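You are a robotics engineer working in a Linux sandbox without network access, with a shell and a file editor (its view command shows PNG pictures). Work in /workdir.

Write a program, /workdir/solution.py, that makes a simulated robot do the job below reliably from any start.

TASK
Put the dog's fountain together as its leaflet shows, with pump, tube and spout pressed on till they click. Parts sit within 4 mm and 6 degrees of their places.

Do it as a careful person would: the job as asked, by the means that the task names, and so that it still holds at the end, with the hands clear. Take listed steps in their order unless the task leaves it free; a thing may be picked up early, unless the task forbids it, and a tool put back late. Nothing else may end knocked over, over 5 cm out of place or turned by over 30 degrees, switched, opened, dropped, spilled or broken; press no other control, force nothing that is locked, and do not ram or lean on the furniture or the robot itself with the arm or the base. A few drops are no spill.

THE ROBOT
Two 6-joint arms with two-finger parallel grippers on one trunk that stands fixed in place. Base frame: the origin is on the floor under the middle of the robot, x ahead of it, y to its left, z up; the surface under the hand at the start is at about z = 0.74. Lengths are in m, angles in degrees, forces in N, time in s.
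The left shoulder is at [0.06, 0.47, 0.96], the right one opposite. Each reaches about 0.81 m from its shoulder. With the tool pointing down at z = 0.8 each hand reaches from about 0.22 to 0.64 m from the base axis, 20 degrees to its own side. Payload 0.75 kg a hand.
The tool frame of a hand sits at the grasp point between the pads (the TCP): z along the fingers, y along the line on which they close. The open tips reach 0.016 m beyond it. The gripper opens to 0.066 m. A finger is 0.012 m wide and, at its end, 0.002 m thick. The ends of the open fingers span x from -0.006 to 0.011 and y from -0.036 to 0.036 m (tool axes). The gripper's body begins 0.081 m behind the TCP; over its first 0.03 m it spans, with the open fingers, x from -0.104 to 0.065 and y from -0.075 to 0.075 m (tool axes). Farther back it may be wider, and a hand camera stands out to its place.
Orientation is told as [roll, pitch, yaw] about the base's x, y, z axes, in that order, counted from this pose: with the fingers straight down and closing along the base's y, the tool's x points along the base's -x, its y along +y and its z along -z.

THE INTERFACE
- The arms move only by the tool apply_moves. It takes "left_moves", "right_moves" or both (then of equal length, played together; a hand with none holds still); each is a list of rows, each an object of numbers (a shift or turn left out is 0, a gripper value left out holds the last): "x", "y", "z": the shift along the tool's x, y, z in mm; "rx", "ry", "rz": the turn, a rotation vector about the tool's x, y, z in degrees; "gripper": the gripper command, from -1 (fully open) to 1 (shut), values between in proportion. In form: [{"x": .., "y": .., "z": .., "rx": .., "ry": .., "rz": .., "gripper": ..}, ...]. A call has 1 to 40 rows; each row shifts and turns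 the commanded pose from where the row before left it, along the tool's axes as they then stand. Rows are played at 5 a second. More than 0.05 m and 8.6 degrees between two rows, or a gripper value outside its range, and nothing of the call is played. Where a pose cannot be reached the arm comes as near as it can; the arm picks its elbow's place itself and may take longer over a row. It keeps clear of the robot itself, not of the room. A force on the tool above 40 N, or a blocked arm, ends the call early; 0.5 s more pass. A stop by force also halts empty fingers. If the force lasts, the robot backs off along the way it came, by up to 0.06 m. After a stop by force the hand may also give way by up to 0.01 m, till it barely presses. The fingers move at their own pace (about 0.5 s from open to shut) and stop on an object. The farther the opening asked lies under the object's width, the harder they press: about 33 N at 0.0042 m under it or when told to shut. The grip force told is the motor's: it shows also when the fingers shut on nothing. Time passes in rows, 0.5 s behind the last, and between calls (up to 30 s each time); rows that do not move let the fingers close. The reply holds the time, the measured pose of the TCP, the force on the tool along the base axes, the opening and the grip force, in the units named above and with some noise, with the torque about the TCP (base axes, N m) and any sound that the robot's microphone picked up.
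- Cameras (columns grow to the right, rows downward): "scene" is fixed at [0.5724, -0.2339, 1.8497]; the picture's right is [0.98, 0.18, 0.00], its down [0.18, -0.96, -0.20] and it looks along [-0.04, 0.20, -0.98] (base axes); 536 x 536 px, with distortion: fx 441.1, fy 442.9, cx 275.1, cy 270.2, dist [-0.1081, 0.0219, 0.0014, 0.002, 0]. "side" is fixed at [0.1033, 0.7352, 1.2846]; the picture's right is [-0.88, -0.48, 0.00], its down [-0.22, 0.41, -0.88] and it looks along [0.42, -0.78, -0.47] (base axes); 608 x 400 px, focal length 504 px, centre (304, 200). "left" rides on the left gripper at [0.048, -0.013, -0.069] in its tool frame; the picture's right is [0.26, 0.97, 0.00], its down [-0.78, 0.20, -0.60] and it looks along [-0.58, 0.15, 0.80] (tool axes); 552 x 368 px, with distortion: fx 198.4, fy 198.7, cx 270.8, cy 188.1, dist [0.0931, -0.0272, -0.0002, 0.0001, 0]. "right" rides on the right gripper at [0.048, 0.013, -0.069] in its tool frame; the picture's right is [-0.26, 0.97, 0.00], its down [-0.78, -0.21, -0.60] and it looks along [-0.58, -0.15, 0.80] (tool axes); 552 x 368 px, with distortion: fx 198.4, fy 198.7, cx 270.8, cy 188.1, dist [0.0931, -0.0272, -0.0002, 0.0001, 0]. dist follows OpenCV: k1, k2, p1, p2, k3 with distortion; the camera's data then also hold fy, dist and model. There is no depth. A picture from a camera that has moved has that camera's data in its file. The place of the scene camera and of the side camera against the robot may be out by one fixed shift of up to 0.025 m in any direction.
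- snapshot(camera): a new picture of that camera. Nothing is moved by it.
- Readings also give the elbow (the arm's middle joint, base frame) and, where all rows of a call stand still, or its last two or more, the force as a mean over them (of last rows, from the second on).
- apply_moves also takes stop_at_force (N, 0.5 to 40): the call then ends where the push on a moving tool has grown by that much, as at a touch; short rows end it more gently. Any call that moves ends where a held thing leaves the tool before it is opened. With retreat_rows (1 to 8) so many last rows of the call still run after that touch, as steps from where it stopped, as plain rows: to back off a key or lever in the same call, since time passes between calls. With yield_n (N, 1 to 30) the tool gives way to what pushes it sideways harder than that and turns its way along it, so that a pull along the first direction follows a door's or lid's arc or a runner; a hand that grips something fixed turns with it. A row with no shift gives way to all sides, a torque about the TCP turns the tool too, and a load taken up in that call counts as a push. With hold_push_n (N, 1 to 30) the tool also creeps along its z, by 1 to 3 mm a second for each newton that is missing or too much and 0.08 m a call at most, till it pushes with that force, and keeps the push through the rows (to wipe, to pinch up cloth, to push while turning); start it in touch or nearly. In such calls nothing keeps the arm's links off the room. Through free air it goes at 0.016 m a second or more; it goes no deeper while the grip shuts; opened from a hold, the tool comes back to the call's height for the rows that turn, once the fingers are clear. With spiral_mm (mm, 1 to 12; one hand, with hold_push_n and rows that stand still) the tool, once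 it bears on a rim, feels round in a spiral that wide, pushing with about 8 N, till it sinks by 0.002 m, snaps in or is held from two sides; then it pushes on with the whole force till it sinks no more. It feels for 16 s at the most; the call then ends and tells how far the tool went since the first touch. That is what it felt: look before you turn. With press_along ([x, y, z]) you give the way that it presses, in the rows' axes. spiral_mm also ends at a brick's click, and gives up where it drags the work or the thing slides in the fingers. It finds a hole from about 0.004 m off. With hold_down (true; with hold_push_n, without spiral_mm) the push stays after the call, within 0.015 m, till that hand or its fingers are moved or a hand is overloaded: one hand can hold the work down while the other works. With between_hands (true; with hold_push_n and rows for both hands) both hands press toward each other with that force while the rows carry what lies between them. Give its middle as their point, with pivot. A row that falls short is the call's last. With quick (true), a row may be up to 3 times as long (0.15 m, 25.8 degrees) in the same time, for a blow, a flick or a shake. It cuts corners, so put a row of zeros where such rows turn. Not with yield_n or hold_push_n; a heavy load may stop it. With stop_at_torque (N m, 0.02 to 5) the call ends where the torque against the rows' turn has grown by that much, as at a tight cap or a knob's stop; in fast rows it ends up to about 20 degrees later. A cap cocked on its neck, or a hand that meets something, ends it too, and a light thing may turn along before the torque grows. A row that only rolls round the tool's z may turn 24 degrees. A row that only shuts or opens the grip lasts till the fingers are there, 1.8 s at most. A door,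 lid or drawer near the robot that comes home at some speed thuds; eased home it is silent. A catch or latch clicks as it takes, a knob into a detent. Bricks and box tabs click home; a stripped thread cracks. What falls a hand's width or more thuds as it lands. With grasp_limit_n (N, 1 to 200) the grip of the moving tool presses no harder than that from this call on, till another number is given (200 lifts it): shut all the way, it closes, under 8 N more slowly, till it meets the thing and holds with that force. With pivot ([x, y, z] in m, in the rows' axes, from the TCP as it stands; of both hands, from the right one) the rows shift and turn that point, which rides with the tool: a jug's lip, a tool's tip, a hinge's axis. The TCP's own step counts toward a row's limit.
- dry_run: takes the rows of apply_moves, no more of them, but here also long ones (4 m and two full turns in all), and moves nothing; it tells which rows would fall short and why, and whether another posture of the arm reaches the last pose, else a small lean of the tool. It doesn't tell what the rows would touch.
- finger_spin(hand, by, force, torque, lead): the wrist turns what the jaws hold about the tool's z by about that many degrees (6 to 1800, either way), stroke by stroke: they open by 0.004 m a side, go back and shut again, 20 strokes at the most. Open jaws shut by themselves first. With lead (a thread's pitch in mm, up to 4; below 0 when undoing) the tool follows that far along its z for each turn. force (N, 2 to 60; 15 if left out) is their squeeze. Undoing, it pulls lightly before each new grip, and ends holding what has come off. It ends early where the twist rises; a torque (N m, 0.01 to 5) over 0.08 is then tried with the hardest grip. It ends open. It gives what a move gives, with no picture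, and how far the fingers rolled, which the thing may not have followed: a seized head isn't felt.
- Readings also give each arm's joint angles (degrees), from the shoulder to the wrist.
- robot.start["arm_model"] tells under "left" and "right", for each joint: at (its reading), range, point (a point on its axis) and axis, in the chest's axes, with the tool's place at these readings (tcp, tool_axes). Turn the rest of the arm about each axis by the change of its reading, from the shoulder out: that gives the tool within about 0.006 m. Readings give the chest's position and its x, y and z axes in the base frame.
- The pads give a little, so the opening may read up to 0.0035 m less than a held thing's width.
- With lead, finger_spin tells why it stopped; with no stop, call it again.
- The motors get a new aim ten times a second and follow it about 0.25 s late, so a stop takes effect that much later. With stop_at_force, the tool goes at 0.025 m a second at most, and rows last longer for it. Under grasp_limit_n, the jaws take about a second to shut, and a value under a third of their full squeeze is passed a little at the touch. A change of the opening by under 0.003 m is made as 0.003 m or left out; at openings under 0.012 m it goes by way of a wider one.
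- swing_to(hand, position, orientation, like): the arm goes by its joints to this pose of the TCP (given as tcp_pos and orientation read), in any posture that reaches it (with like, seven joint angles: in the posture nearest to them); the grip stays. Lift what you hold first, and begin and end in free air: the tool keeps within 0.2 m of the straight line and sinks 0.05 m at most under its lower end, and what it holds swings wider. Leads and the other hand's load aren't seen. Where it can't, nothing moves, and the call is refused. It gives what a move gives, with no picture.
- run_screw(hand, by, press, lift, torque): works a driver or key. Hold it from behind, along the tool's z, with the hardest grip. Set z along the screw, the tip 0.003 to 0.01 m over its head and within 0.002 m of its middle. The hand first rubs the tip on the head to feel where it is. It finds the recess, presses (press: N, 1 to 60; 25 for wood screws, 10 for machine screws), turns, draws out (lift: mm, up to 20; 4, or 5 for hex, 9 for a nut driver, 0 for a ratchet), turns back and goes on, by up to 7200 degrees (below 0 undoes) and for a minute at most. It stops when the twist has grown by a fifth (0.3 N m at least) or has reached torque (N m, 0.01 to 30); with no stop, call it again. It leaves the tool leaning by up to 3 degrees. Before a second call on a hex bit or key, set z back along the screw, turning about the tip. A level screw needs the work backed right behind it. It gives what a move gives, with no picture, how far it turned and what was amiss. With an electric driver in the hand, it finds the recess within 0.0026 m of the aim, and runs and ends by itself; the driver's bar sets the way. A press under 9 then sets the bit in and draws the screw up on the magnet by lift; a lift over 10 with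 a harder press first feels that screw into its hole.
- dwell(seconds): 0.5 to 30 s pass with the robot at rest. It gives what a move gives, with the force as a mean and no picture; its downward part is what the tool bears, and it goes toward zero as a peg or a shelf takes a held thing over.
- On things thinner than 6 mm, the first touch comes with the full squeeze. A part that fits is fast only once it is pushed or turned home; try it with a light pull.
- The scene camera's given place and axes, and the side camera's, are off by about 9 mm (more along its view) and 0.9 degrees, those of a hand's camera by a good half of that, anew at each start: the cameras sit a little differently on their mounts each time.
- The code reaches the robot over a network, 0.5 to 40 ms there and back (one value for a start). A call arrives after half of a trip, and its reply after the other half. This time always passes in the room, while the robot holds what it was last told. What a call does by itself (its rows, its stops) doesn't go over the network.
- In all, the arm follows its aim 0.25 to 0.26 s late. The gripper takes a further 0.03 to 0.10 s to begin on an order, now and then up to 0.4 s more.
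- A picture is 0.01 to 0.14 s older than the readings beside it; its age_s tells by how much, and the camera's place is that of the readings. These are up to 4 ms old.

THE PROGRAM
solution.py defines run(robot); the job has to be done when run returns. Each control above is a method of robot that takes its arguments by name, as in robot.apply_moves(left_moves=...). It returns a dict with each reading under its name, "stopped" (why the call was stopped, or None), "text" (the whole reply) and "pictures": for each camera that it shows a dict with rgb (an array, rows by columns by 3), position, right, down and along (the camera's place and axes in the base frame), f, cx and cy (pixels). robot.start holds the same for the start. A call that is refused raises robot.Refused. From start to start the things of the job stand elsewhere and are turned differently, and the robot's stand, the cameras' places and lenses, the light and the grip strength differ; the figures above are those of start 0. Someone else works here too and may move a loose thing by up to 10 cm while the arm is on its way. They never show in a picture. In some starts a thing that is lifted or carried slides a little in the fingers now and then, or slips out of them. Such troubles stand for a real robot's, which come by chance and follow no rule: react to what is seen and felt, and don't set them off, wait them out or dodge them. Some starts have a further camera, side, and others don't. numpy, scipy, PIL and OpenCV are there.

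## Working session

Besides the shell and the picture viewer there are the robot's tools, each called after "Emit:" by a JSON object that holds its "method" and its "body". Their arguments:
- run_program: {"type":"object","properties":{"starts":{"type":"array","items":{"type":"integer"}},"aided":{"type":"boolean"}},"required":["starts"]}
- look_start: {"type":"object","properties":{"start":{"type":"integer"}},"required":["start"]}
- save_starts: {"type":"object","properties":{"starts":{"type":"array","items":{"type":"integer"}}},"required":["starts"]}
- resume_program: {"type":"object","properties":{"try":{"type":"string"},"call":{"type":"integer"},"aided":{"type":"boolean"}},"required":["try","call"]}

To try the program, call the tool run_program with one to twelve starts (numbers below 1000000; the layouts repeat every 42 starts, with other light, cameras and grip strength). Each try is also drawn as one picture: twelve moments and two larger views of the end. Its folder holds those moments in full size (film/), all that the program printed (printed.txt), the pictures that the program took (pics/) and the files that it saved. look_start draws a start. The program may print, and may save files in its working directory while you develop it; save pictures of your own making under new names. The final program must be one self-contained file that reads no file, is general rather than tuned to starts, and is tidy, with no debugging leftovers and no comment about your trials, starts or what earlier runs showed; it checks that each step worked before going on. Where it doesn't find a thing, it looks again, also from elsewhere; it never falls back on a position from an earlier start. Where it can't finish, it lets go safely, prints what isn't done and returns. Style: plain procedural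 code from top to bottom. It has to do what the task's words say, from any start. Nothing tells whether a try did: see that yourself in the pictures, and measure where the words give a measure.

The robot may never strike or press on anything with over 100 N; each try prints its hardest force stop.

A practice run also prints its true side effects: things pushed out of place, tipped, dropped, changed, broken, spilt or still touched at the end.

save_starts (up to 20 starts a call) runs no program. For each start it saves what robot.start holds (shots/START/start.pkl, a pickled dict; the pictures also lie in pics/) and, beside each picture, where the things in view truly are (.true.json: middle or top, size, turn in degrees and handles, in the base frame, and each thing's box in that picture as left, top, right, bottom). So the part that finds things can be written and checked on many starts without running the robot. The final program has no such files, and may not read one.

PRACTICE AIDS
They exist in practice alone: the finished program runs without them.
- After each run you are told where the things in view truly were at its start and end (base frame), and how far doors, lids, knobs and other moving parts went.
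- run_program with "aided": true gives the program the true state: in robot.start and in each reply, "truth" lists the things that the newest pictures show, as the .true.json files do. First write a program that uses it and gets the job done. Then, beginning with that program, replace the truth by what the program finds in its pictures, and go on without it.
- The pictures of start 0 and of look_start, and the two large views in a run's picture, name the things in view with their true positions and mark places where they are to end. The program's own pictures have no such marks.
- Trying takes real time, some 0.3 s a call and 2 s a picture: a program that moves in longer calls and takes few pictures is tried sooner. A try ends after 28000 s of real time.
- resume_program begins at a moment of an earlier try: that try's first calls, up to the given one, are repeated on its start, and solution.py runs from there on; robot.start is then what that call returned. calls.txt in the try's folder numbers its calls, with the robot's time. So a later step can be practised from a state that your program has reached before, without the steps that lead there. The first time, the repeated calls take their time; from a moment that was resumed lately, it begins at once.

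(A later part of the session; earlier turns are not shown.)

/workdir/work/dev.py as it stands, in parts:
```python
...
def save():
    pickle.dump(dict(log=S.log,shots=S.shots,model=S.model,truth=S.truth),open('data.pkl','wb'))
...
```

```bash
cd /workdir/work; cat src/p2_shapes.py src/p8_look.py
```

```text
# ---------------------------------------------------------------- the shapes of the parts

CELL, RIM = 0.25 * MM, 45 * MM                       # grid and margin of the distance tables
ANY, DARK, BLUE, INDIGO = np.array([[0, 0, 0], [1, 0, 0], [0, 1, 0], [0, 0.8, 0.7]])


def lathe(profile, core=(0, 0), at=(0, 0)):
    """A profile swept round a rectangle, or round a point if the core is left out; all in mm.

    The profile lists radius and height, outward along the foot and back along the top. Letters mark the
    corners that show in pictures: o as the outline, in the part's own tone; s as an outline in any tone;
    w as the edge of a darker wall; h as the edge of a darker middle. A single corner is a mere marking.
    """
    corners = [item.split() for item in profile.split(",")]
    radius, height = np.array([corner[:2] for corner in corners], float).T * MM
    core = np.array(core) * MM
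    count = int(np.clip(radius.max() / (2.5 * MM), 2, 9))
    bases, angles = [], []
    for quarter, signs in enumerate(([1, 1], [-1, 1], [-1, -1], [1, -1])):
        first, last = core * signs, core * [-signs[1], signs[0]]
        length = int(min(np.linalg.norm(last - first) / (6.5 * MM), 24))
        bases += [first] * count + [first + (last - first) * (i + 0.5) / length for i in range(length)]
        angles += [quarter + (i + 0.5) / count for i in range(count)] + [quarter + 1] * length
    angles = np.array(angles) * np.pi / 2
    body = SimpleNamespace(radius=radius, height=height, core=core, at=np.array(at) * MM, table=None,
                           marks=["".join(corner[2:]) for corner in corners],
                           bases=np.c_[np.array(bases) + np.array(at) * MM, 0 * angles],
                           outward=np.c_[np.cos(angles), np.sin(angles), 0 * angles])
    if len(corners) > 1:
        solid = np.zeros((int((height.max() + 2 * RIM) / CELL), int((radius.max() + 2 * RIM) / CELL)), np.uint8)
        polygon = (np.c_[np.where(radius > 0, radius, -RIM), height] + RIM) / CELL
        cv2.fillPoly(solid, [np.round(polygon).astype(np.int32)], 1)
        body.table = CELL * (cv2.distanceTransform(1 - solid, cv2.DIST_L2, 5) - cv2.distanceTransform(solid, cv2.DIST_L2, 5))
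    return body


def shape(tone, *bodies):
    """A part, with its origin in the middle of its foot."""
    main = bodies[0]
    outline = main.bases + main.radius.max() * main.outward
    return SimpleNamespace(tone=tone, bodies=bodies, core=main.core, radius=main.radius.max(), round=not main.core.any(),
                           hull=np.concatenate([outline, outline + [0, 0, main.height.max()]]),
                           flesh=main.bases + main.radius.mean() * main.outward + [0, 0, main.height.mean()],
                           half=main.core + main.radius.max(), height=max(body.height.max() for body in bodies))


SHAPES = {
    "basin": shape(BLUE, lathe("0 0, 13 0.5, 16.3 3, 16.6 73.3 ow, 15.7 74.6 o, 13.6 75, 12.6 74 w, 12.6 6, 0 6", (88.3, 58.3)),
                   lathe("20.4 6 w, 24.6 6 w, 24.3 10 w, 21.5 9.3 w"),
                   lathe("0 38, 1 38, 1 46, 0 46", (6, 40), (94, 0)), lathe("0 38, 1 38, 1 46, 0 46", (6, 40), (-94, 0))),
    "pump": shape(DARK, lathe("0 0, 19.9 0.6 o, 19.9 27.8 o, 18.1 29.7 o, 5.3 30 sw, 5.2 39 s, 4.3 39.7 s, 0 40")),
    "ring": shape(INDIGO, lathe("20.8 1.5 o, 22 0, 26.5 0 o, 28.8 1.7 o, 28.8 19.8 o, 26.5 22 o, 22 22, 20.8 20.4 ow")),
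    "tube": shape(ANY, lathe("5.7 0 h, 8 0 o, 8 76 ow, 5.7 75.6 h")),
    "tray": shape(ANY, lathe("0 0, 11 0, 10.9 17.9 ow, 8.5 17.8 w, 8.5 4.4, 0 4.4", (87, 57)),
                  lathe("9.4 4.4, 15 4.7 w, 14.6 23.9 w, 9.4 23.9 h"),
                  *[lathe("27.5 4.4, 30 4.4, 29.9 7.6 w, 27.8 7 w", at=(x, 0)) for x in (-56, 56)],
                  *[lathe("1.5 4.8 h", (0, 14.5), (x + 7 * i, 0)) for x in (-56, 56) for i in range(-2, 3)]),
    "filter": shape(DARK, lathe("0 0, 25.9 0.5 o, 26 14.1 o, 0 14.4"), lathe("21.9 15.2 h")),
    "plate": shape(ANY, lathe("0 0, 9 0, 9 7, 16.2 6.9 o, 16.5 9.9 o, 0 10", (89.6, 59.6)),
                   lathe("10 10, 15.9 10.1 sw, 15.7 24.6 sw, 9.8 24.5 h"),
                   *[lathe("2.5 10 h", at=(x, 18 * i)) for x in (-85, 85) for i in range(-2, 3)]),
    "cap": shape(BLUE, lathe("8.3 0, 12.6 0 o, 12.6 10.3 o, 20.6 10.3 o, 20.9 20 o, 19.3 21.8 o, 12 25.3 o, 4 26.6 o, "
                             "0 26.6, 0 10, 8.3 10"),
                 lathe("3.4 26.7 h")),
    "board": shape(-BLUE, lathe("0 -10, 1 -10 o, 1 0 o, 0 0", (164, 429))),
    "corners": shape(ANY, lathe("0 0, 6 0, 6 1, 0 1", (101, 71)),      # of the basin, given a wider berth
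                     *[lathe("0 0, 6 0, 6 75, 0 75", at=(x, y)) for x in (-101, 101) for y in (-71, 71)]),
    "peg": shape(ANY, lathe("0 0, 5.5 0, 5.5 8, 0 8")),
}
SHAPES["ring"].flesh[:, 2] = 0.018                   # round the pump, only its top shows its colour


def distance_to(kind, points):
    """From points in a part's own frame to its surface; below zero inside."""
    nearest = np.full(points.shape[:-1], RIM)
    for body in SHAPES[kind].bodies:
        if body.table is not None:
            radius = np.hypot(np.maximum(np.abs(points[..., 0] - body.at[0]) - body.core[0], 0),
                              np.maximum(np.abs(points[..., 1] - body.at[1]) - body.core[1], 0))
            rows = np.clip((points[..., 2] + RIM) / CELL + 0.5, 0, body.table.shape[0] - 1).astype(int)
            columns = np.minimum((radius + RIM) / CELL + 0.5, body.table.shape[1] - 1).astype(int)
            nearest = np.minimum(nearest, body.table[rows, columns])
    return nearest


def middle_of(kind, pose):
    return apply(pose, [0, 0, SHAPES[kind].height / 2])


def lying(kind, point, tilt, heading):
    """The pose of a round part that leans toward a heading, with its middle over a point on the floor."""
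    form, axes = SHAPES[kind], about_z(heading) @ about_y(tilt)
    lowest = min(np.min(body.height * np.cos(tilt) - body.radius * np.sin(tilt)) for body in form.bodies)
    return pose_of(point - np.r_[axes[:2, 2] * form.height / 2, lowest], axes)


def beyond_footprint(kind, pose, points):
    """How far points lie outside of an upright part, seen from above."""
    form = SHAPES[kind]
    over = np.abs((points[..., :2] - pose[:2, 3]) @ about_z(yaw_of(pose))[:2, :2]) - form.core
    return np.linalg.norm(np.maximum(over, 0), axis=-1) + np.minimum(over.max(-1), 0) - form.radius


def blocked(kind, points, eye, margin):
    """Which of the points a part hides from the eye, all in its own frame."""
    form = SHAPES[kind]
    rays = eye - points + 1e-9
    bounds = (np.array([np.r_[-form.half, 0] - margin, np.r_[form.half, form.height] + margin])[:, None] - points) / rays
    first, last = np.maximum(bounds.min(0).max(1), 0), np.minimum(bounds.max(0).min(1), 1)
    hidden = first < last
    if hidden.any():
        count = int(((last - first) * np.linalg.norm(rays, axis=1))[hidden].max() / (1.6 * MM)) + 2
        shares = np.linspace(first[hidden], last[hidden], count)[..., None]
        hidden[hidden] = distance_to(kind, points[hidden] + shares * rays[hidden]).min(0) < margin
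    return hidden


def edge_samples(points, tangents, sides, tone):
    """Rows of: a point, the edge's direction there, the side away from the tone, the tone."""
    return np.stack(np.broadcast_arrays(points, tangents, sides, tone), axis=1)


def edges_of(kind, eye):
    """Samples of the edges that a part shows to an eye, in its own frame."""
    form, up, samples = SHAPES[kind], np.array([0, 0, 1.0]), []
    for body in form.bodies:
        points = body.bases + body.radius[:, None, None] * body.outward + body.height[:, None, None] * up
        tangents = np.cross(up, body.outward)
        slopes = unit(np.c_[np.roll(body.height, -1) - body.height, body.radius - np.roll(body.radius, -1)])
        normals = slopes[:, :1, None] * body.outward + slopes[:, 1:, None] * up
        facing = np.sum(normals * unit(eye - points), axis=2)
        for i, marks in enumerate(body.marks):
            wall = i if abs(slopes[i, 0]) > abs(slopes[i - 1, 0]) else i - 1
            tone = form.tone if "o" in marks else ANY
            if "o" in marks or "s" in marks:
                samples.append(edge_samples(points[i], tangents, normals[i] + normals[i - 1], tone)[facing[i] * facing[i - 1] < 0])
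            if "w" in marks:
                away = points[i] - points[(i + 1) % len(points) if wall == i else wall]
                samples.append(edge_samples(points[i], tangents, unit(away), DARK)[facing[wall] > 0.25])
            if "h" in marks and (slopes[i, 1] + slopes[i - 1, 1] < 0) == (eye[2] < body.height[i]):
                samples.append(edge_samples(points[i], tangents, body.outward, DARK))
            if ("o" in marks or "s" in marks) and body.marks[(i + 1) % len(points)] and slopes[i, 0] > 0.1:
                # Where a side wall turns away from the eye.
                for j in np.flatnonzero(facing[i] * np.roll(facing[i], 1) < 0):
                    share = facing[i, j] / (facing[i, j] - facing[i, j - 1])
                    outward = unit(body.outward[j] * (1 - share) + body.outward[j - 1] * share)
                    first, last = body.bases[j] + body.radius[i:i + 2, None] * outward + body.height[i:i + 2, None] * up
                    count = int(np.linalg.norm(last - first) / (3.5 * MM)) + 1
                    line = first + (last - first) * (np.arange(count)[:, None] + 0.5) / count
                    samples.append(edge_samples(line, unit(last - first), slopes[i, 0] * outward + slopes[i, 1] * up, tone))
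    samples = np.concatenate(samples)
    return samples[~blocked(kind, samples[:, 0], eye, -0.6 * MM)]


# Cross sections of a finger in mm: z, x from and to, y from and to (counted from the face of its tip).
FINGER = np.array([(16, -3.3, 7.8, 0, 2), (-13, -11, 11, 1.9, 17), (-38, -18, 21, 3.5, 27.5), (-50, -22, 27, 4, 28),
                   (-62, -23, 26, 4.5, 27), (-76, -23, 22, 5, 26)]) * MM


def finger_corners(width):
    """By finger, cross section and corner, in the tool's frame."""
    z, x0, x1, y0, y1 = FINGER.T
    corners = np.array([[x0, y0, z], [x1, y0, z], [x1, y1, z], [x0, y1, z]]).transpose(2, 0, 1) + [0, width / 2, 0]
    return np.array([corners, corners * [1, -1, 1]])


def finger_edges(width):
    """Samples of the fingers' outline as their own camera sees it."""
    samples = []
    for corners, sign in zip(finger_corners(width), (1, -1)):
        for first, last, side, count in ((corners[0, 2], corners[1, 2], (1, sign, 0), 14), (corners[0, 0], corners[0, 1], (0, -sign, 0), 8),
                                         (corners[0, 0], corners[2, 0], (0, -sign, 0), 14)):
            line = first + (last - first) * np.linspace(0.1, 0.9, count)[:, None]
            samples.append(edge_samples(line, unit(last - first), np.array(side, float), DARK))
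    return np.concatenate(samples)
# ---------------------------------------------------------------- looking

# How a part may have moved since it was last seen: if loose; if in a hand or on the basin; at any time in a hand.
SHIFTS = [doubt(8, 1, 1, 4)]
SLIPS = [doubt(1, 1, 1, 11), doubt(1, 3, 9, 3), doubt(1, 9, 3, 3), doubt(4, 8, 12, 5)]
CREEP = np.r_[np.array([0.25, 0.15, 2.5]) * MM, np.array([0.5, 1.5, 1.5]) * DEG]
# A ring that has caught on the pump: its tilt, and how far its middle is then beside and above the pump's foot.
WEDGES = np.array([(12, 1.3, 27.5), (17, 2.2, 29.5), (22, 3.7, 30), (29, 6, 30.5),
                   (36, 8.6, 30), (45, 15, 29.5), (54, 20, 29)]) * [DEG, MM, MM]


def picture(camera):
    """Pictures lag behind the readings, so the arms come to rest first."""
    take_readings(world.robot.dwell(seconds=0.5))
    reply = world.robot.snapshot(camera=camera)
    listen(reply)
    return view_from(camera, reply["pictures"][camera])


def is_expected(fit):
    return fit is not None and fit.surprise < 25


def resting_stay(name):
    """The stay that changes when this part is moved: a fitted part goes with the basin."""
    return world.parts["basin" if name in world.done else name]


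def lose(name):
    """Forget where a part is, but not where it was."""
    world.losses.insert(0, (name, middle_of(kind_of(name), place_of(name))[:2]))
    del world.parts[name]


def refute(name):
    """What was taken for this part is something else."""
    world.refuted.append((kind_of(name), place_of(name)))
    lose(name)


def loosen(stay, deviation):
    """Allow for a thing having shifted by about so much since it was last seen."""
    pose = stay.pose
    if stay.base is None:
        pose, at_rest = resting(stay.kind, pose)
        deviation = np.r_[deviation[:2], at_rest[2:5], deviation[5]]
    loosened = new_stay(stay.name, pose, deviation, stay.base)
    loosened.seen = stay.seen
    return loosened


def worth(fit):
    """How well a fit matches, less for its being far from what was expected."""
    return fit.share - max(fit.surprise - 8, 0) / 100 if is_expected(fit) else 0


def sight_moved(view, name):
    """Look for a thing where it should be. If it is in a hand or fits poorly there, see whether it has moved."""
    fit, mover = sight(view, name), resting_stay(name)
    held = mover.base in HANDS
    for deviation in SHIFTS if mover.base is None else SLIPS:
        if held or worth(fit) < 0.65:
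            before = dict(world.parts), list(world.stays), world.spread
            loosen(mover, deviation)
            if worth(other := sight(view, name)) > worth(fit) + 0.05 and (other.share > 0.55 or not held):
                fit = other
            else:
                world.parts, world.stays, world.spread = before
    return fit


def look(hand, *wanted, fingers=False):
    """Learn from all that a hand's camera shows. Returns whether it shows the wanted things."""
    view = picture(hand)
    if fingers:
        sight_fingers(view)
    eye, missing = camera_pose(view)[:3, 3], set(wanted)
    names = [name for name in PARTS if name in world.parts and world.parts[name].base in (None, "basin", hand)]
    for name in sorted(names, key=lambda name: np.linalg.norm(place_of(name)[:3, 3] - eye) ** 2 / SHAPES[kind_of(name)].half[0]):
        before, stay = dict(world.parts), world.parts[name]
        fit = sight_moved(view, name) if name in wanted else sight(view, name)
        if is_expected(fit) and fit.matched > 15 and (stay.seen or stay.base or is_convincing(view, stay.kind, fit)):
            record(view, world.parts[name], fit)
            resting_stay(name).seen = True
            missing.discard(name)
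            if fingers or name in wanted:
                solve(2)
        else:
            world.parts = before
    solve(2)
    for name in missing:
        resting_stay(name).seen = False
    return not missing


def look_for_wedge(hand):
    """Whether the ring is seen to have caught on the pump; if so, its place is taken from the picture."""
    world.parts.pop("ring", None)
    look(hand)
    view, pump = picture(hand), place_of("pump")
    leaning = [pose_of([beside, 0, above], about_y(tilt)) @ pose_of([0, 0, -0.011]) for tilt, beside, above in WEDGES]
    groups = [[pump @ pose_of(0, about_z(heading)) @ pose for heading in HEADINGS[::2]] for pose in leaning]
    fit = best_fit(view, "ring", groups + [[place_of("basin") @ FITTINGS["ring"].seats[0]]], doubt(1, 1.2, 2, 3))
    if fit and fit.share > 0.55 and tilt_of(pose := camera_pose(view) @ fit.pose) > 8 * DEG:
        record(view, new_stay("ring", pose, doubt(2, 2, 3, 2)), fit)
        world.parts["ring"].seen = True
    return "ring" in world.parts


def look_at(hand, name, spin=0, lean=15, distance=0.24, **options):
    take_turn(hand)
    travel(hand, viewpoint(hand, middle_of(kind_of(name), place_of(name)), spin, lean, distance))
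    return look(hand, name, **options)


def nearest_hand(place):
    return min(HANDS, key=lambda hand: distance_from(hand, place))


def fountain_top():
    """The large part by which the fountain shows from above."""
    return next((name for name in ("plate", "tray") if name in world.done), "basin")


def loose_parts():
    """The fountain as far as it is built, and the parts that are not yet fitted."""
    return [fountain_top()] + [name for name in PARTS[1:] if name not in world.done]


def behind_arms(view, point):
    """Whether an arm is in the way of the camera's view of a point."""
    joints = np.array([[*links(hand, arm.q)[2][1:4], tool_pose(hand)[:3, 3]] for hand, arm in world.arms.items()])
    bones = np.linspace(joints[:, :-1], joints[:, 1:], 10).reshape(-1, 3)
    return np.linalg.norm(np.linspace(camera_pose(view)[:3, 3], point, 60)[:, None] - bones, axis=-1).min() < 0.07


def overlook():
    """With both arms out of the way, bring the loose parts' places up to date from the scene camera."""
    for hand in HANDS:
        park(hand)
    view = picture("scene")
    if "board" not in world.parts and not find_board(view):
        raise Trouble("the board is not in sight")
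    gone = [name for name in loose_parts() if name not in world.parts or not is_expected(sight(view, name))]
    former = {name: world.parts.pop(name) for name in gone if name != fountain_top() and name in world.parts}
    for name in gone:
        unclear = name in former and (is_askew(former[name].pose) or behind_arms(view, former[name].pose[:3, 3]))
        if unclear or not find(view, name) and name in former:
            world.parts[name] = former[name]
            former[name].seen = False
    return view


def sweep(name, overview):
    """Search for a part with the hands' cameras, from ever other sides: at the likely places, then all along the board."""
    places = lost_at(name)[:2]
    places += changed_places(overview) if world.overview else []
    places += [place_of("basin")[:2, 3]] * 3 if "basin" in world.parts else []
    places += list(likely_places(overview, name))[:3]
    places += [apply(place_of("board"), [x, y, 0])[:2] for y in (0.3, 0.1, -0.1, -0.3) for x in (-0.08, 0.08)]
    for place in places:
        hand = nearest_hand(place)
        take_turn(hand)
        travel(hand, viewpoint(hand, np.r_[place, BOARD_TOP], next(world.spins), -3, 0.26 if SHAPES[kind_of(name)].round else 0.33))
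        if find(picture(hand), name, [place]):
            return True
    return False


def verify(name):
    """Whether a part has been seen from near by where it is taken to be, or can be seen there now."""
    if name not in world.parts:
        return False
    hand = nearest_hand(place_of(name)[:3, 3])
    angles = ((70, -5), (-60, 0), (130, -5), (-130, -5), (0, -10)) if is_askew(place_of(name)) else ((0, 15), (40, 25))
    return resting_stay(name).seen or any(look_at(hand, name, spin, lean) for spin, lean in angles)


def locate(name, overview):
    """Whether a part can be made sure of: where it is taken to be, at the next likeliest places, or after a search."""
    for count in range(9):
        if verify(name):
            return True
        refuted = name in world.parts and name != fountain_top()
        if refuted:
            refute(name)
        if not (refuted and count < 2 and find(overview, name) or sweep(name, overview)):
            break
    return False


def is_buried(name):
    """Whether a small part is taken to be under a large one that has fallen on it, and which is fitted first."""
    earlier = [other for other in ("tray", "plate") if other in world.parts and other not in world.done
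               and name in ORDER[ORDER.index(other) + 1:]]
    return name in world.parts and any(beyond_footprint(other, place_of(other), place_of(name)[:3, 3]) < 0.01 for other in earlier)


def survey():
    """Make sure of where the loose parts are: found from above and seen from near by."""
    view = overlook()
    missing = next((name for name in loose_parts() if not (is_buried(name) or locate(name, view))), None)
    world.refuted.clear()
    if missing:
        raise Trouble(f"the {missing} is not in sight")
    world.overview = view


def get_bearings():
    """Learn each arm's errors by looking at a large part from several sides."""
    overlook()
    for hand in HANDS:
        large = [name for name in ("tray", "plate", "basin") if name in world.parts]
        if not large:
            raise Trouble("the fountain's parts are not in sight")
        name = min(large, key=lambda name: distance_from(hand, place_of(name)[:3, 3]))
        for spin, lean in ((0, 15), (70, 0), (-45, 30)):
            look_at(hand, name, spin, lean, fingers=True)
        take_turn(hand)
        travel(hand, viewpoint(hand, apply(place_of("board"), [-0.06, 0, 0]), 0, 15, 0.24))
        look(hand)
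    survey()
    new_stay("peg", place_of("tube"), doubt(1, 1, 1, 1))
```

```bash
cd /workdir/work; cat src/p7_plan.py; ls ../runs/056_start38 ../runs/056_start38/pics | tail -50
```

```text
# ---------------------------------------------------------------- planning

def goes_on(mate, seat, entries, home, grip, width, reach, relay, clicks=False, sides=(0,)):
    """How a part goes onto its mate, all in mm: the height of its foot above the basin's, the heights above
    that at which it enters something and under which it is in, the height and width at which it is held,
    how far beyond the arm's easy reach it can be fitted, and the cost of setting it down on the way."""
    return SimpleNamespace(mate=mate, seats=[pose_of([x * MM, 0, seat * MM]) for x in sides], entries=np.array(entries) * MM,
                           home=home * MM, grip=grip * MM, width=width * MM, reach=reach * MM, relay=relay, clicks=clicks)


FITTINGS = {"pump": goes_on("basin", 6, [4], 3.3, 19, 39.8, 65, 1.5, clicks=True),
            "ring": goes_on("pump", 11, [25], 6, 15, 57.6, 65, 1.5),
            "tube": goes_on("pump", 36, [10], 4.5, 42, 16, 115, 5, clicks=True),
            "tray": goes_on("tube", 46, [66, 29], 6, 19, 29.5, 115, 3),
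            "filter": goes_on("tray", 50.4, [3.5], 2.5, 13.5, 52, 115, 1.5, sides=(-56, 56)),
            "plate": goes_on("tube", 68, [44, 7], 4.5, 22, 31.5, 125, 3),
            "cap": goes_on("tube", 102, [10], 5, 20, 41.5, 125, 1.5, clicks=True)}
ORDER = ("pump", "ring", "tube", "tray", "first filter", "second filter", "plate", "cap")
EASY_REACH = 0.58
MIDDLE = np.array([0.42, 0])                         # of the ground that both hands reach
HAND_BOXES = (((-27, 27), (-80, 80), (-99, -71)), ((40, 67), (-30, 30), (-88, -61)),
              ((-125, -45), (-35, 35), (-140, -92)), ((-40, 40), (-40, 40), (-200, -110)))
HAND_BODY = np.concatenate([np.stack(np.meshgrid(*[np.linspace(low, high, (high - low) // 18 + 2) for low, high in box]), -1).reshape(-1, 3)
                            for box in HAND_BOXES]) * MM
HEADINGS = np.arange(0, 360, 10) * DEG


def opening_for(name):
    """How wide the jaws open round a thing; less if it lies, as it may then be close to something."""
    if name == "basin":
        return 0.035
    return min(OPEN, FITTINGS[kind_of(name)].width + (0.01 if tilt_of(place_of(name)) > 45 * DEG else 0.018))


def hand_points(width):
    corners = finger_corners(width)
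    rings = np.concatenate([corners, (corners + np.roll(corners, 1, axis=2)) / 2], axis=2)
    return np.concatenate([np.linspace(rings[:, :-1], rings[:, 1:], 4, endpoint=False).reshape(-1, 3), HAND_BODY])


def layout(name, pose):
    """Where everything is if this thing is at that pose."""
    carried = {other: pose @ stay.pose for other, stay in world.parts.items() if stay.base == name}
    places = {**{other: place_of(other) for other in world.parts}, **carried, name: pose}
    return {**places, "corners": places["basin"]}


def clearance(tools, width, places):
    """The least gap between the hand at each of these poses and the things in their places."""
    points = np.einsum("nij,pj->npi", tools[:, :3, :3], hand_points(width)) + tools[:, None, :3, 3]
    gaps = points[..., 2] - (BOARD_TOP - 0.01)
    for name, pose in places.items():
        form, local = SHAPES[kind_of(name)], apply(inverse(pose), points)
        near = (np.abs(local[..., 0]) < form.half[0] + 0.015) & (np.abs(local[..., 1]) < form.half[1] + 0.015)
        near &= local[..., 2] < form.height + 0.015
        gaps[near] = np.minimum(gaps[near], distance_to(kind_of(name), local[near]))
    return gaps.min(1)


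def effort(hand, tools, slack=0.0):
    """How awkward these poses are for an arm, which must also be able to come to them from above."""
    lean, q = np.arccos(np.clip(-tools[..., 2, 2], -1, 1)) / DEG, joints_for(hand, tools) / DEG
    straightness = np.interp(stretch(hand, tools), [0.55, 0.562, 0.575, REACH], [0, 0.1, 0.45, 3])   # it makes the arm's aim unsteady
    costs = straightness + (lean / 30) ** 2 + (q[..., 5] / 110) ** 2 + (q[..., 3] / 50) ** 2
    able = (lean < 58 + 1000 * slack) & reachable(hand, tools, slack) & reachable(hand, raised(tools, 0.05), slack)
    return np.where(able, costs, np.inf)


def pose_costs(hand, tools, width, places, slack=0.0, lifts=(0,)):
    """The cost of each of these poses of the hand, among things in their places. Slack eases the margins;
    the hand must also be clear when it is lifted by so much."""
    costs, gaps = effort(hand, tools, slack), np.full(tools.shape[:-2], RIM)
    for pose in world.shunned:
        likeness = np.sum(tools[..., :3, :3] * pose[:3, :3], axis=(-2, -1)) - 3
        costs += 4 * np.exp(3 * likeness) * (np.linalg.norm(tools[..., :3, 3] - pose[:3, 3], axis=-1) < 0.02)
    for lift in lifts:
        if (able := np.isfinite(costs)).any():
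            gaps[able] = np.minimum(gaps[able], clearance(raised(tools[able], lift), width, places))
            costs[gaps < 1.5 * MM - slack / 2] = np.inf
    return costs + (np.maximum(0, 9 * MM - gaps) / (4 * MM)) ** 2


def straddles(tools, width):
    """Whether the basin's wall would come between the fingertips."""
    tips = np.array([(tools @ [0, side * width / 2, TIP, 1])[..., :3] for side in (-1, 1)])
    inside = beyond_footprint("basin", place_of("basin"), tips) < -2 * MM
    return (inside[0] != inside[1]) & (tips[..., 2].min(0) < BOARD_TOP + SHAPES["basin"].height)


def grasp_costs(hand, name, pose, grasps, slack=0.0):
    """The cost of each way to hold a thing at this pose; a grasp is the tool's pose in the thing's frame."""
    tools, width = pose @ grasps, opening_for(name)
    costs = pose_costs(hand, tools, width, layout(name, pose), slack, (0, 0.01, 0.025) if is_askew(pose) else (0,))
    return costs if name == "basin" else np.where(straddles(tools, width), np.inf, costs)


def grasp_at(point, heading, lean):
    return pose_of(point, hand_axes(heading, lean)) @ pose_of(-PINCH)


def grasps_of(name, pose):
    """By heading and manner. The jaws close across the part's axis; one that has fallen over may be taken
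    from any side, at other heights and by the very tips. The camera must not look straight down the tube."""
    kind = kind_of(name)
    leans, heights, depths = np.arange(-20, 56, 5), [FITTINGS[kind].grip], [0]
    if is_askew(pose):
        leans, depths = np.arange(-180, 180, 5), [0, -5.5 * MM]
        heights += {"tube": [0.012, 0.027, 0.054, 0.064], "cap": [0.015], "filter": [0.007]}.get(kind, [])
    if kind == "tube":
        leans = leans[np.abs(wrap(leans + 30, 180)) >= 20]
    manners = [grasp_at([0, 0, height], 0, lean * DEG) @ pose_of([0, 0, depth]) for lean in leans for height in heights for depth in depths]
    return np.array([pose_of(0, about_z(heading)) for heading in HEADINGS])[:, None] @ manners


def cheapest(plans):
    return min((plan for plan in plans if plan and np.isfinite(plan.cost)), key=lambda plan: plan.cost, default=None)


def plan_move(name, source, targets, slack=0.0):
    """The easiest way to take a part from one pose to any of some others in one hand, or None."""
    grasps, plans = grasps_of(name, source), []
    for hand in HANDS:
        taking = grasp_costs(hand, name, source, grasps, slack)
        manners = np.isfinite(taking).any(0)
        for target in targets if manners.any() else []:
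            giving = grasp_costs(hand, name, target, grasps[:, manners])
            giving = giving.min(0) if SHAPES[kind_of(name)].round else np.minimum(giving, np.roll(giving, len(HEADINGS) // 2, 0))
            costs = taking[:, manners] + giving
            best = np.unravel_index(np.argmin(costs), costs.shape)
            plans.append(SimpleNamespace(hand=hand, grasp=grasps[:, manners][best], target=target, cost=costs[best]))
    return cheapest(plans)


def free_seats(name):
    taken = [world.parts[other].pose for other in world.done if kind_of(other) == kind_of(name)]
    return [seat for seat in FITTINGS[kind_of(name)].seats if all(gap_between(seat, pose)[0] > 0.03 for pose in taken)]


def plan_fitting(name, source):
    """The easiest way from a pose into a free seat, or None."""
    return plan_move(name, source, [place_of("basin") @ seat for seat in free_seats(name)])


def plan_release(hand, name, targets):
    """The easiest way to hold the part in a hand at one of these poses or their like turns, or None."""
    turns = np.array([pose_of(0, about_z(yaw)) for yaw in (HEADINGS if SHAPES[kind_of(name)].round else (0, np.pi))])
    places, plans = layout(name, place_of(name)), []
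    del places[name]
    for target in targets:
        costs = pose_costs(hand, target @ turns @ inverse(world.parts[name].pose), opening_for(name), places, 6 * MM)
        plans.append(SimpleNamespace(target=target @ turns[np.argmin(costs)], cost=costs.min()))
    return cheapest(plans)


def room_at(name, places, yaw):
    """The gap that an upright thing would leave to all others at each of these places."""
    form = SHAPES[kind_of(name)]
    gaps = np.full(places.shape[:-1], 0.1)
    for other, stay in world.parts.items():
        if other not in (name, "board") and stay.base is None:
            offsets = corners_of(other)[:, :2] - places[..., None, :]
            gaps = np.minimum(gaps, beyond_footprint(kind_of(name), pose_of(0, about_z(yaw)), offsets).min(-1))
            gaps = np.minimum(gaps, beyond_footprint(stay.kind, stay.pose, places) - form.half.min())
    return gaps


def strain(distance, kind):
    """A rough cost of working on a part at this distance from the shoulder."""
    share = np.maximum(distance - EASY_REACH, 0) / FITTINGS[kind].reach
    return 3 * share ** 2 + 40 * np.maximum(share - 1, 0)


def free_places(name, aside=False):
    """Poses on the board where a part could stand on its way to the basin, or out of the way; the handiest first."""
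    kind, source, places = kind_of(name), place_of(name), GROUND[::8, ::8].reshape(-1, 2)
    form = SHAPES[kind]
    places = places[beyond_footprint("board", place_of("board"), places) < -min(form.half[0] + 0.015, 0.05)]
    first = min(HANDS, key=lambda hand: distance_from(hand, source[:3, 3]))
    basin = place_of("basin")[:3, 3]
    rough = np.min([strain(distance_from(hand, places), "pump") + strain(distance_from(hand, basin), kind) for hand in HANDS], axis=0)
    if aside:
        rough = np.where(np.linalg.norm(places - MIDDLE, axis=1) < 0.22, np.inf, 0)
    rough += strain(distance_from(first, places), "cap") + np.linalg.norm(places - source[:2, 3], axis=1)
    choices = []
    for yaw in [0] if form.round else np.arange(0, 180, 20) * DEG:
        room = room_at(name, places, yaw)
        costs = np.where(room > 0.012, rough + (np.maximum(0, 0.06 - room) / 0.03) ** 2, np.inf)
        for _ in range(6 if form.round else 1):
            best = np.argmin(costs)
            choices.append((costs[best], pose_of([*places[best], BOARD_TOP], about_z(yaw))))
            costs[np.linalg.norm(places - places[best], axis=1) < 0.04] = np.inf
    return [spot for cost, spot in sorted(choices, key=lambda choice: choice[0]) if np.isfinite(cost)]


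def plan_relay(name, direct_cost):
    """The easiest way to a free place from which the part is then much easier to fit, or None."""
    plans = []
    for spot in free_places(name):
        if (plan := plan_move(name, place_of(name), [spot])) and (onward := plan_fitting(name, spot)):
            plan.cost += onward.cost
            if onward.cost < direct_cost - 3 and plan.cost < direct_cost + 2:
                plans.append(plan)
    return cheapest(plans)


def plan_clearing():
    """A small part that takes up the ground between the arms, and a way to put it aside; else two Nones."""
    away = {name: np.linalg.norm(place_of(name)[:2, 3] - MIDDLE) for name in ORDER
            if name not in world.done and SHAPES[kind_of(name)].round and name != "tube"}
    for name in sorted(away, key=away.get):
        if away[name] < 0.2 and (plan := plan_move(name, place_of(name), free_places(name, aside=True))):
            return name, plan
    return None, None


def askew_places(name):
    """Sets of poses at the free places: upright, then leaning ever more. A tube that does not stand, lies."""
    kind, spots = kind_of(name), free_places(name)
    yield spots
    for tilt in () if not SHAPES[kind].round else (90,) if kind == "tube" else (15, 30, 45, 60, 75, 90, 100, 145, 180):
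        yield [lying(kind, spot[:3, 3], tilt * DEG, heading) for spot in spots[:3] for heading in HEADINGS[::3]]


def plan_righting(name, slack):
    """The way to a free place that leaves a fallen part the most upright, or else best placed for that."""
    kind, source = kind_of(name), place_of(name)
    if not any(np.isfinite(grasp_costs(hand, name, source, grasps_of(name, source), slack)).any() for hand in HANDS):
        return None
    for spots in askew_places(name):
        if spots and tilt_of(spots[0]) > max(tilt_of(source) - 20 * DEG, 80 * DEG):
            tilt = tilt_of(spots[0]) - (90 if kind == "tube" else 60) * DEG
            onward = [plan_move(name, spot, [lying(kind, np.r_[spot[:2, 3], BOARD_TOP], tilt, 0)]) for spot in spots]
            spots = [spot for spot, plan in zip(spots, onward) if plan and plan.cost < cheapest(onward).cost + 3]
        if plan := plan_move(name, source, spots, slack):
            return plan
    return None


def plan_stroke(hand):
    """Poses of the shut fingers that draw the high side of a wedged ring outward from within, or None."""
    ring = place_of("ring")
    frame = pose_of(place_of("pump")[:3, 3], about_z(np.arctan2(-ring[1, 2], -ring[0, 2])))
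    edge = apply(inverse(frame) @ ring, 0.0215 * unit(ring[2, :3] * [1, 1, 0]) + [0, 0, 0.022]) / MM
    over_nipple = [(x, 0, 43 + (11 - x) / 3) for x in np.arange(11, edge[0] - 11, -4)[::-1]]
    way = apply(frame, MM * np.array(over_nipple + [(11.5, 0, 36), (15, 0, 35), (18.5, 0, 34.5), (22, 0, 34), (22, 0, 34)]))
    tools = np.array([pose_of(way[-1], frame[:3, :3] @ about_y(aside * DEG) @ hand_axes(heading * DEG, lean * DEG))
                      for heading in (-100, -90, -80, 80, 90, 100) for lean in range(-30, 31, 5) for aside in range(-20, 21, 10)])
    tools = tools @ pose_of(-FINGERTIPS)
    places = {name: place_of(name) for name in world.parts if name not in ("ring", "pump")}
    costs = pose_costs(hand, tools, 0, places) + (tools[:, :3, 2] @ frame[:3, 0] / 0.2) ** 2
    return [shifted(tools[np.argmin(costs)], point - way[-1]) for point in way] if np.isfinite(costs.min()) else None


def basin_costs(places, yaw, names):
    """A rough cost of fitting these parts with the basin at each of the places."""
    total = (np.maximum(0, 0.04 - room_at("basin", places, yaw)) / 0.035) ** 2
    for name in names:
        kind, source = kind_of(name), place_of(name)[:3, 3]
        for seat in FITTINGS[kind].seats:
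            away = {hand: distance_from(hand, places + (about_z(yaw) @ seat[:3, 3])[:2]) for hand in HANDS}
            ways = [strain(np.maximum(away[hand], distance_from(hand, source)), kind) for hand in HANDS]
            ways += [strain(away[hand], kind) + FITTINGS[kind].relay for hand in HANDS]
            total += np.min(ways, axis=0) / len(FITTINGS[kind].seats)
    return total


def basin_grasps():
    """Pinches of the basin's wall."""
    x, y = SHAPES["basin"].half - 2 * MM
    walls = [([along, side * y, 0.062], 0) for side in (-1, 1) for along in (-0.05, 0, 0.05)]
    walls += [([side * x, along, 0.062], 90) for side in (-1, 1) for along in (-0.03, 0, 0.03)]
    return np.array([grasp_at(point, (heading + flip) * DEG, lean * DEG)
                     for point, heading in walls for flip in (0, 180) for lean in (-10, 0, 10, 20, 30)])


def plan_shift(names, gain):
    """A slide of the basin to where these parts are easier to fit, if one is worth that much; else None."""
    now = place_of("basin")
    shifts = np.stack(np.meshgrid(*[np.arange(-0.2, 0.201, 0.01)] * 2), -1).reshape(-1, 2)
    shifts = shifts[beyond_footprint("board", place_of("board"), now[:2, 3] + shifts) < -0.04]
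    present = basin_costs(now[None, :2, 3], yaw_of(now), names)[0]
    least_room = min(0.012, room_at("basin", now[None, :2, 3], yaw_of(now))[0] - MM)
    choices = []
    for swing in np.arange(-45, 46, 15) * DEG:
        costs = basin_costs(now[:2, 3] + shifts, yaw_of(now) + swing, names) + 3 * np.linalg.norm(shifts, axis=1) + 0.7 * abs(swing)
        free = np.flatnonzero(costs < present - gain)
        for share in np.linspace(1, 0.1, 10):
            room = room_at("basin", now[:2, 3] + share * shifts[free], yaw_of(now) + share * swing)
            free = free[room > (0.012 if share == 1 else least_room)]
        choices += [(costs[i], pose_of(now[:3, 3] + [*shifts[i], 0], about_z(swing) @ now[:3, :3])) for i in free]
    grasps = basin_grasps()
    off_middle = np.abs(grasps @ np.r_[PINCH, 1])[:, :2].min(1)
    taking = {hand: grasp_costs(hand, "basin", now, grasps) + off_middle / 0.05 for hand in HANDS}
    for _, target in sorted(choices, key=lambda choice: choice[0])[:150]:
        plans = []
        for hand in HANDS:
            if len(able := np.flatnonzero(np.isfinite(taking[hand]))):
                costs = taking[hand][able] + grasp_costs(hand, "basin", target, grasps[able])
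                plans.append(SimpleNamespace(hand=hand, grasp=grasps[able[np.argmin(costs)]], target=target, cost=costs.min()))
        if plan := cheapest(plans):
            return plan
    return None
311_left.json
311_left.png
318_left.json
318_left.png
323_left.json
323_left.png
326_left.json
326_left.png
340_left.json
340_left.png
345_scene.json
345_scene.png
350_left.json
350_left.png
355_left.json
355_left.png
363_left.json
363_left.png
368_left.json
368_left.png
371_left.json
371_left.png
385_left.json
385_left.png
390_scene.json
390_scene.png
393_right.json
393_right.png
398_right.json
398_right.png
402_right.json
402_right.png
411_right.json
411_right.png
416_right.json
416_right.png
446_right.json
446_right.png
449_scene.json
449_scene.png
454_right.json
454_right.png
461_right.json
461_right.png
473_right.json
473_right.png
477_right.json
477_right.png
480_right.json
480_right.png
```

```bash
cd /workdir/runs/056_start38; ls; python3 -c "
from PIL import Image
names=['393_right','398_right','411_right','416_right','446_right','473_right','477_right','480_right']
ims=[Image.open('pics/%s.png'%n).resize((828,552),Image.LANCZOS) for n in names]
W=Image.new('RGB',(828*2,552*4))
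for i,im in enumerate(ims): W.paste(im,((i%2)*828,(i//2)*552))
W.save('/workdir/work/a.png')
"; sed -n 330,405p calls.txt | cut -c1-80 | tr '\n' ';'; ls film
```

```text
calls.txt
film
film.png
pics
printed.txt
solution.py
330 407.5 s snapshot;331 409.7 s apply_moves;332 410.7 s dwell;333 410.8 s snapshot;334 412.3 s apply_moves;335 413.2 s apply_moves;336 414.2 s apply_moves;337 415.1 s apply_moves;338 416.0 s apply_moves;339 417.0 s apply_moves;340 418.1 s apply_moves;341 419.0 s apply_moves;342 420.0 s apply_moves;343 420.9 s apply_moves;344 421.9 s apply_moves;345 423.4 s apply_moves;346 424.4 s dwell;347 424.4 s snapshot;348 425.9 s apply_moves;349 430.5 s apply_moves;350 431.5 s dwell;351 431.6 s snapshot;352 436.3 s apply_moves;353 437.4 s dwell;354 437.4 s snapshot;355 438.6 s apply_moves;356 441.6 s apply_moves;357 443.3 s apply_moves;358 444.3 s dwell;359 444.4 s snapshot;360 445.8 s apply_moves;361 446.7 s apply_moves;362 447.7 s dwell;363 447.7 s snapshot;364 448.9 s apply_moves;365 449.7 s apply_moves;366 450.6 s apply_moves;367 451.5 s apply_moves;368 453.1 s apply_moves;369 455.2 s apply_moves;370 456.2 s dwell;371 456.3 s snapshot;372 460.0 s apply_moves;373 460.7 s apply_moves;374 461.7 s apply_moves;375 462.7 s dwell;376 462.7 s snapshot;377 464.8 s apply_moves;378 465.7 s apply_moves;379 466.6 s apply_moves;380 467.6 s apply_moves;381 468.5 s apply_moves;382 469.6 s apply_moves;383 470.5 s apply_moves;384 471.4 s apply_moves;385 472.4 s apply_moves;386 473.3 s apply_moves;387 474.2 s apply_moves;388 475.2 s apply_moves;389 476.1 s apply_moves;390 477.1 s apply_moves;391 478.1 s apply_moves;392 479.0 s apply_moves;393 479.9 s apply_moves;394 480.9 s apply_moves;395 481.6 s apply_moves;396 482.7 s apply_moves;397 483.6 s apply_moves;398 484.5 s apply_moves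;399 485.5 s apply_moves;400 486.4 s apply_moves;401 487.3 s apply_moves;402 488.3 s apply_moves;403 490.0 s apply_moves;404 491.0 s dwell;405 491.1 s snapshot;00_0s.png
01_37s.png
02_66s.png
03_89s.png
04_128s.png
05_171s.png
06_226s.png
07_300s.png
08_382s.png
09_432s.png
10_497s.png
11_556s.png
```

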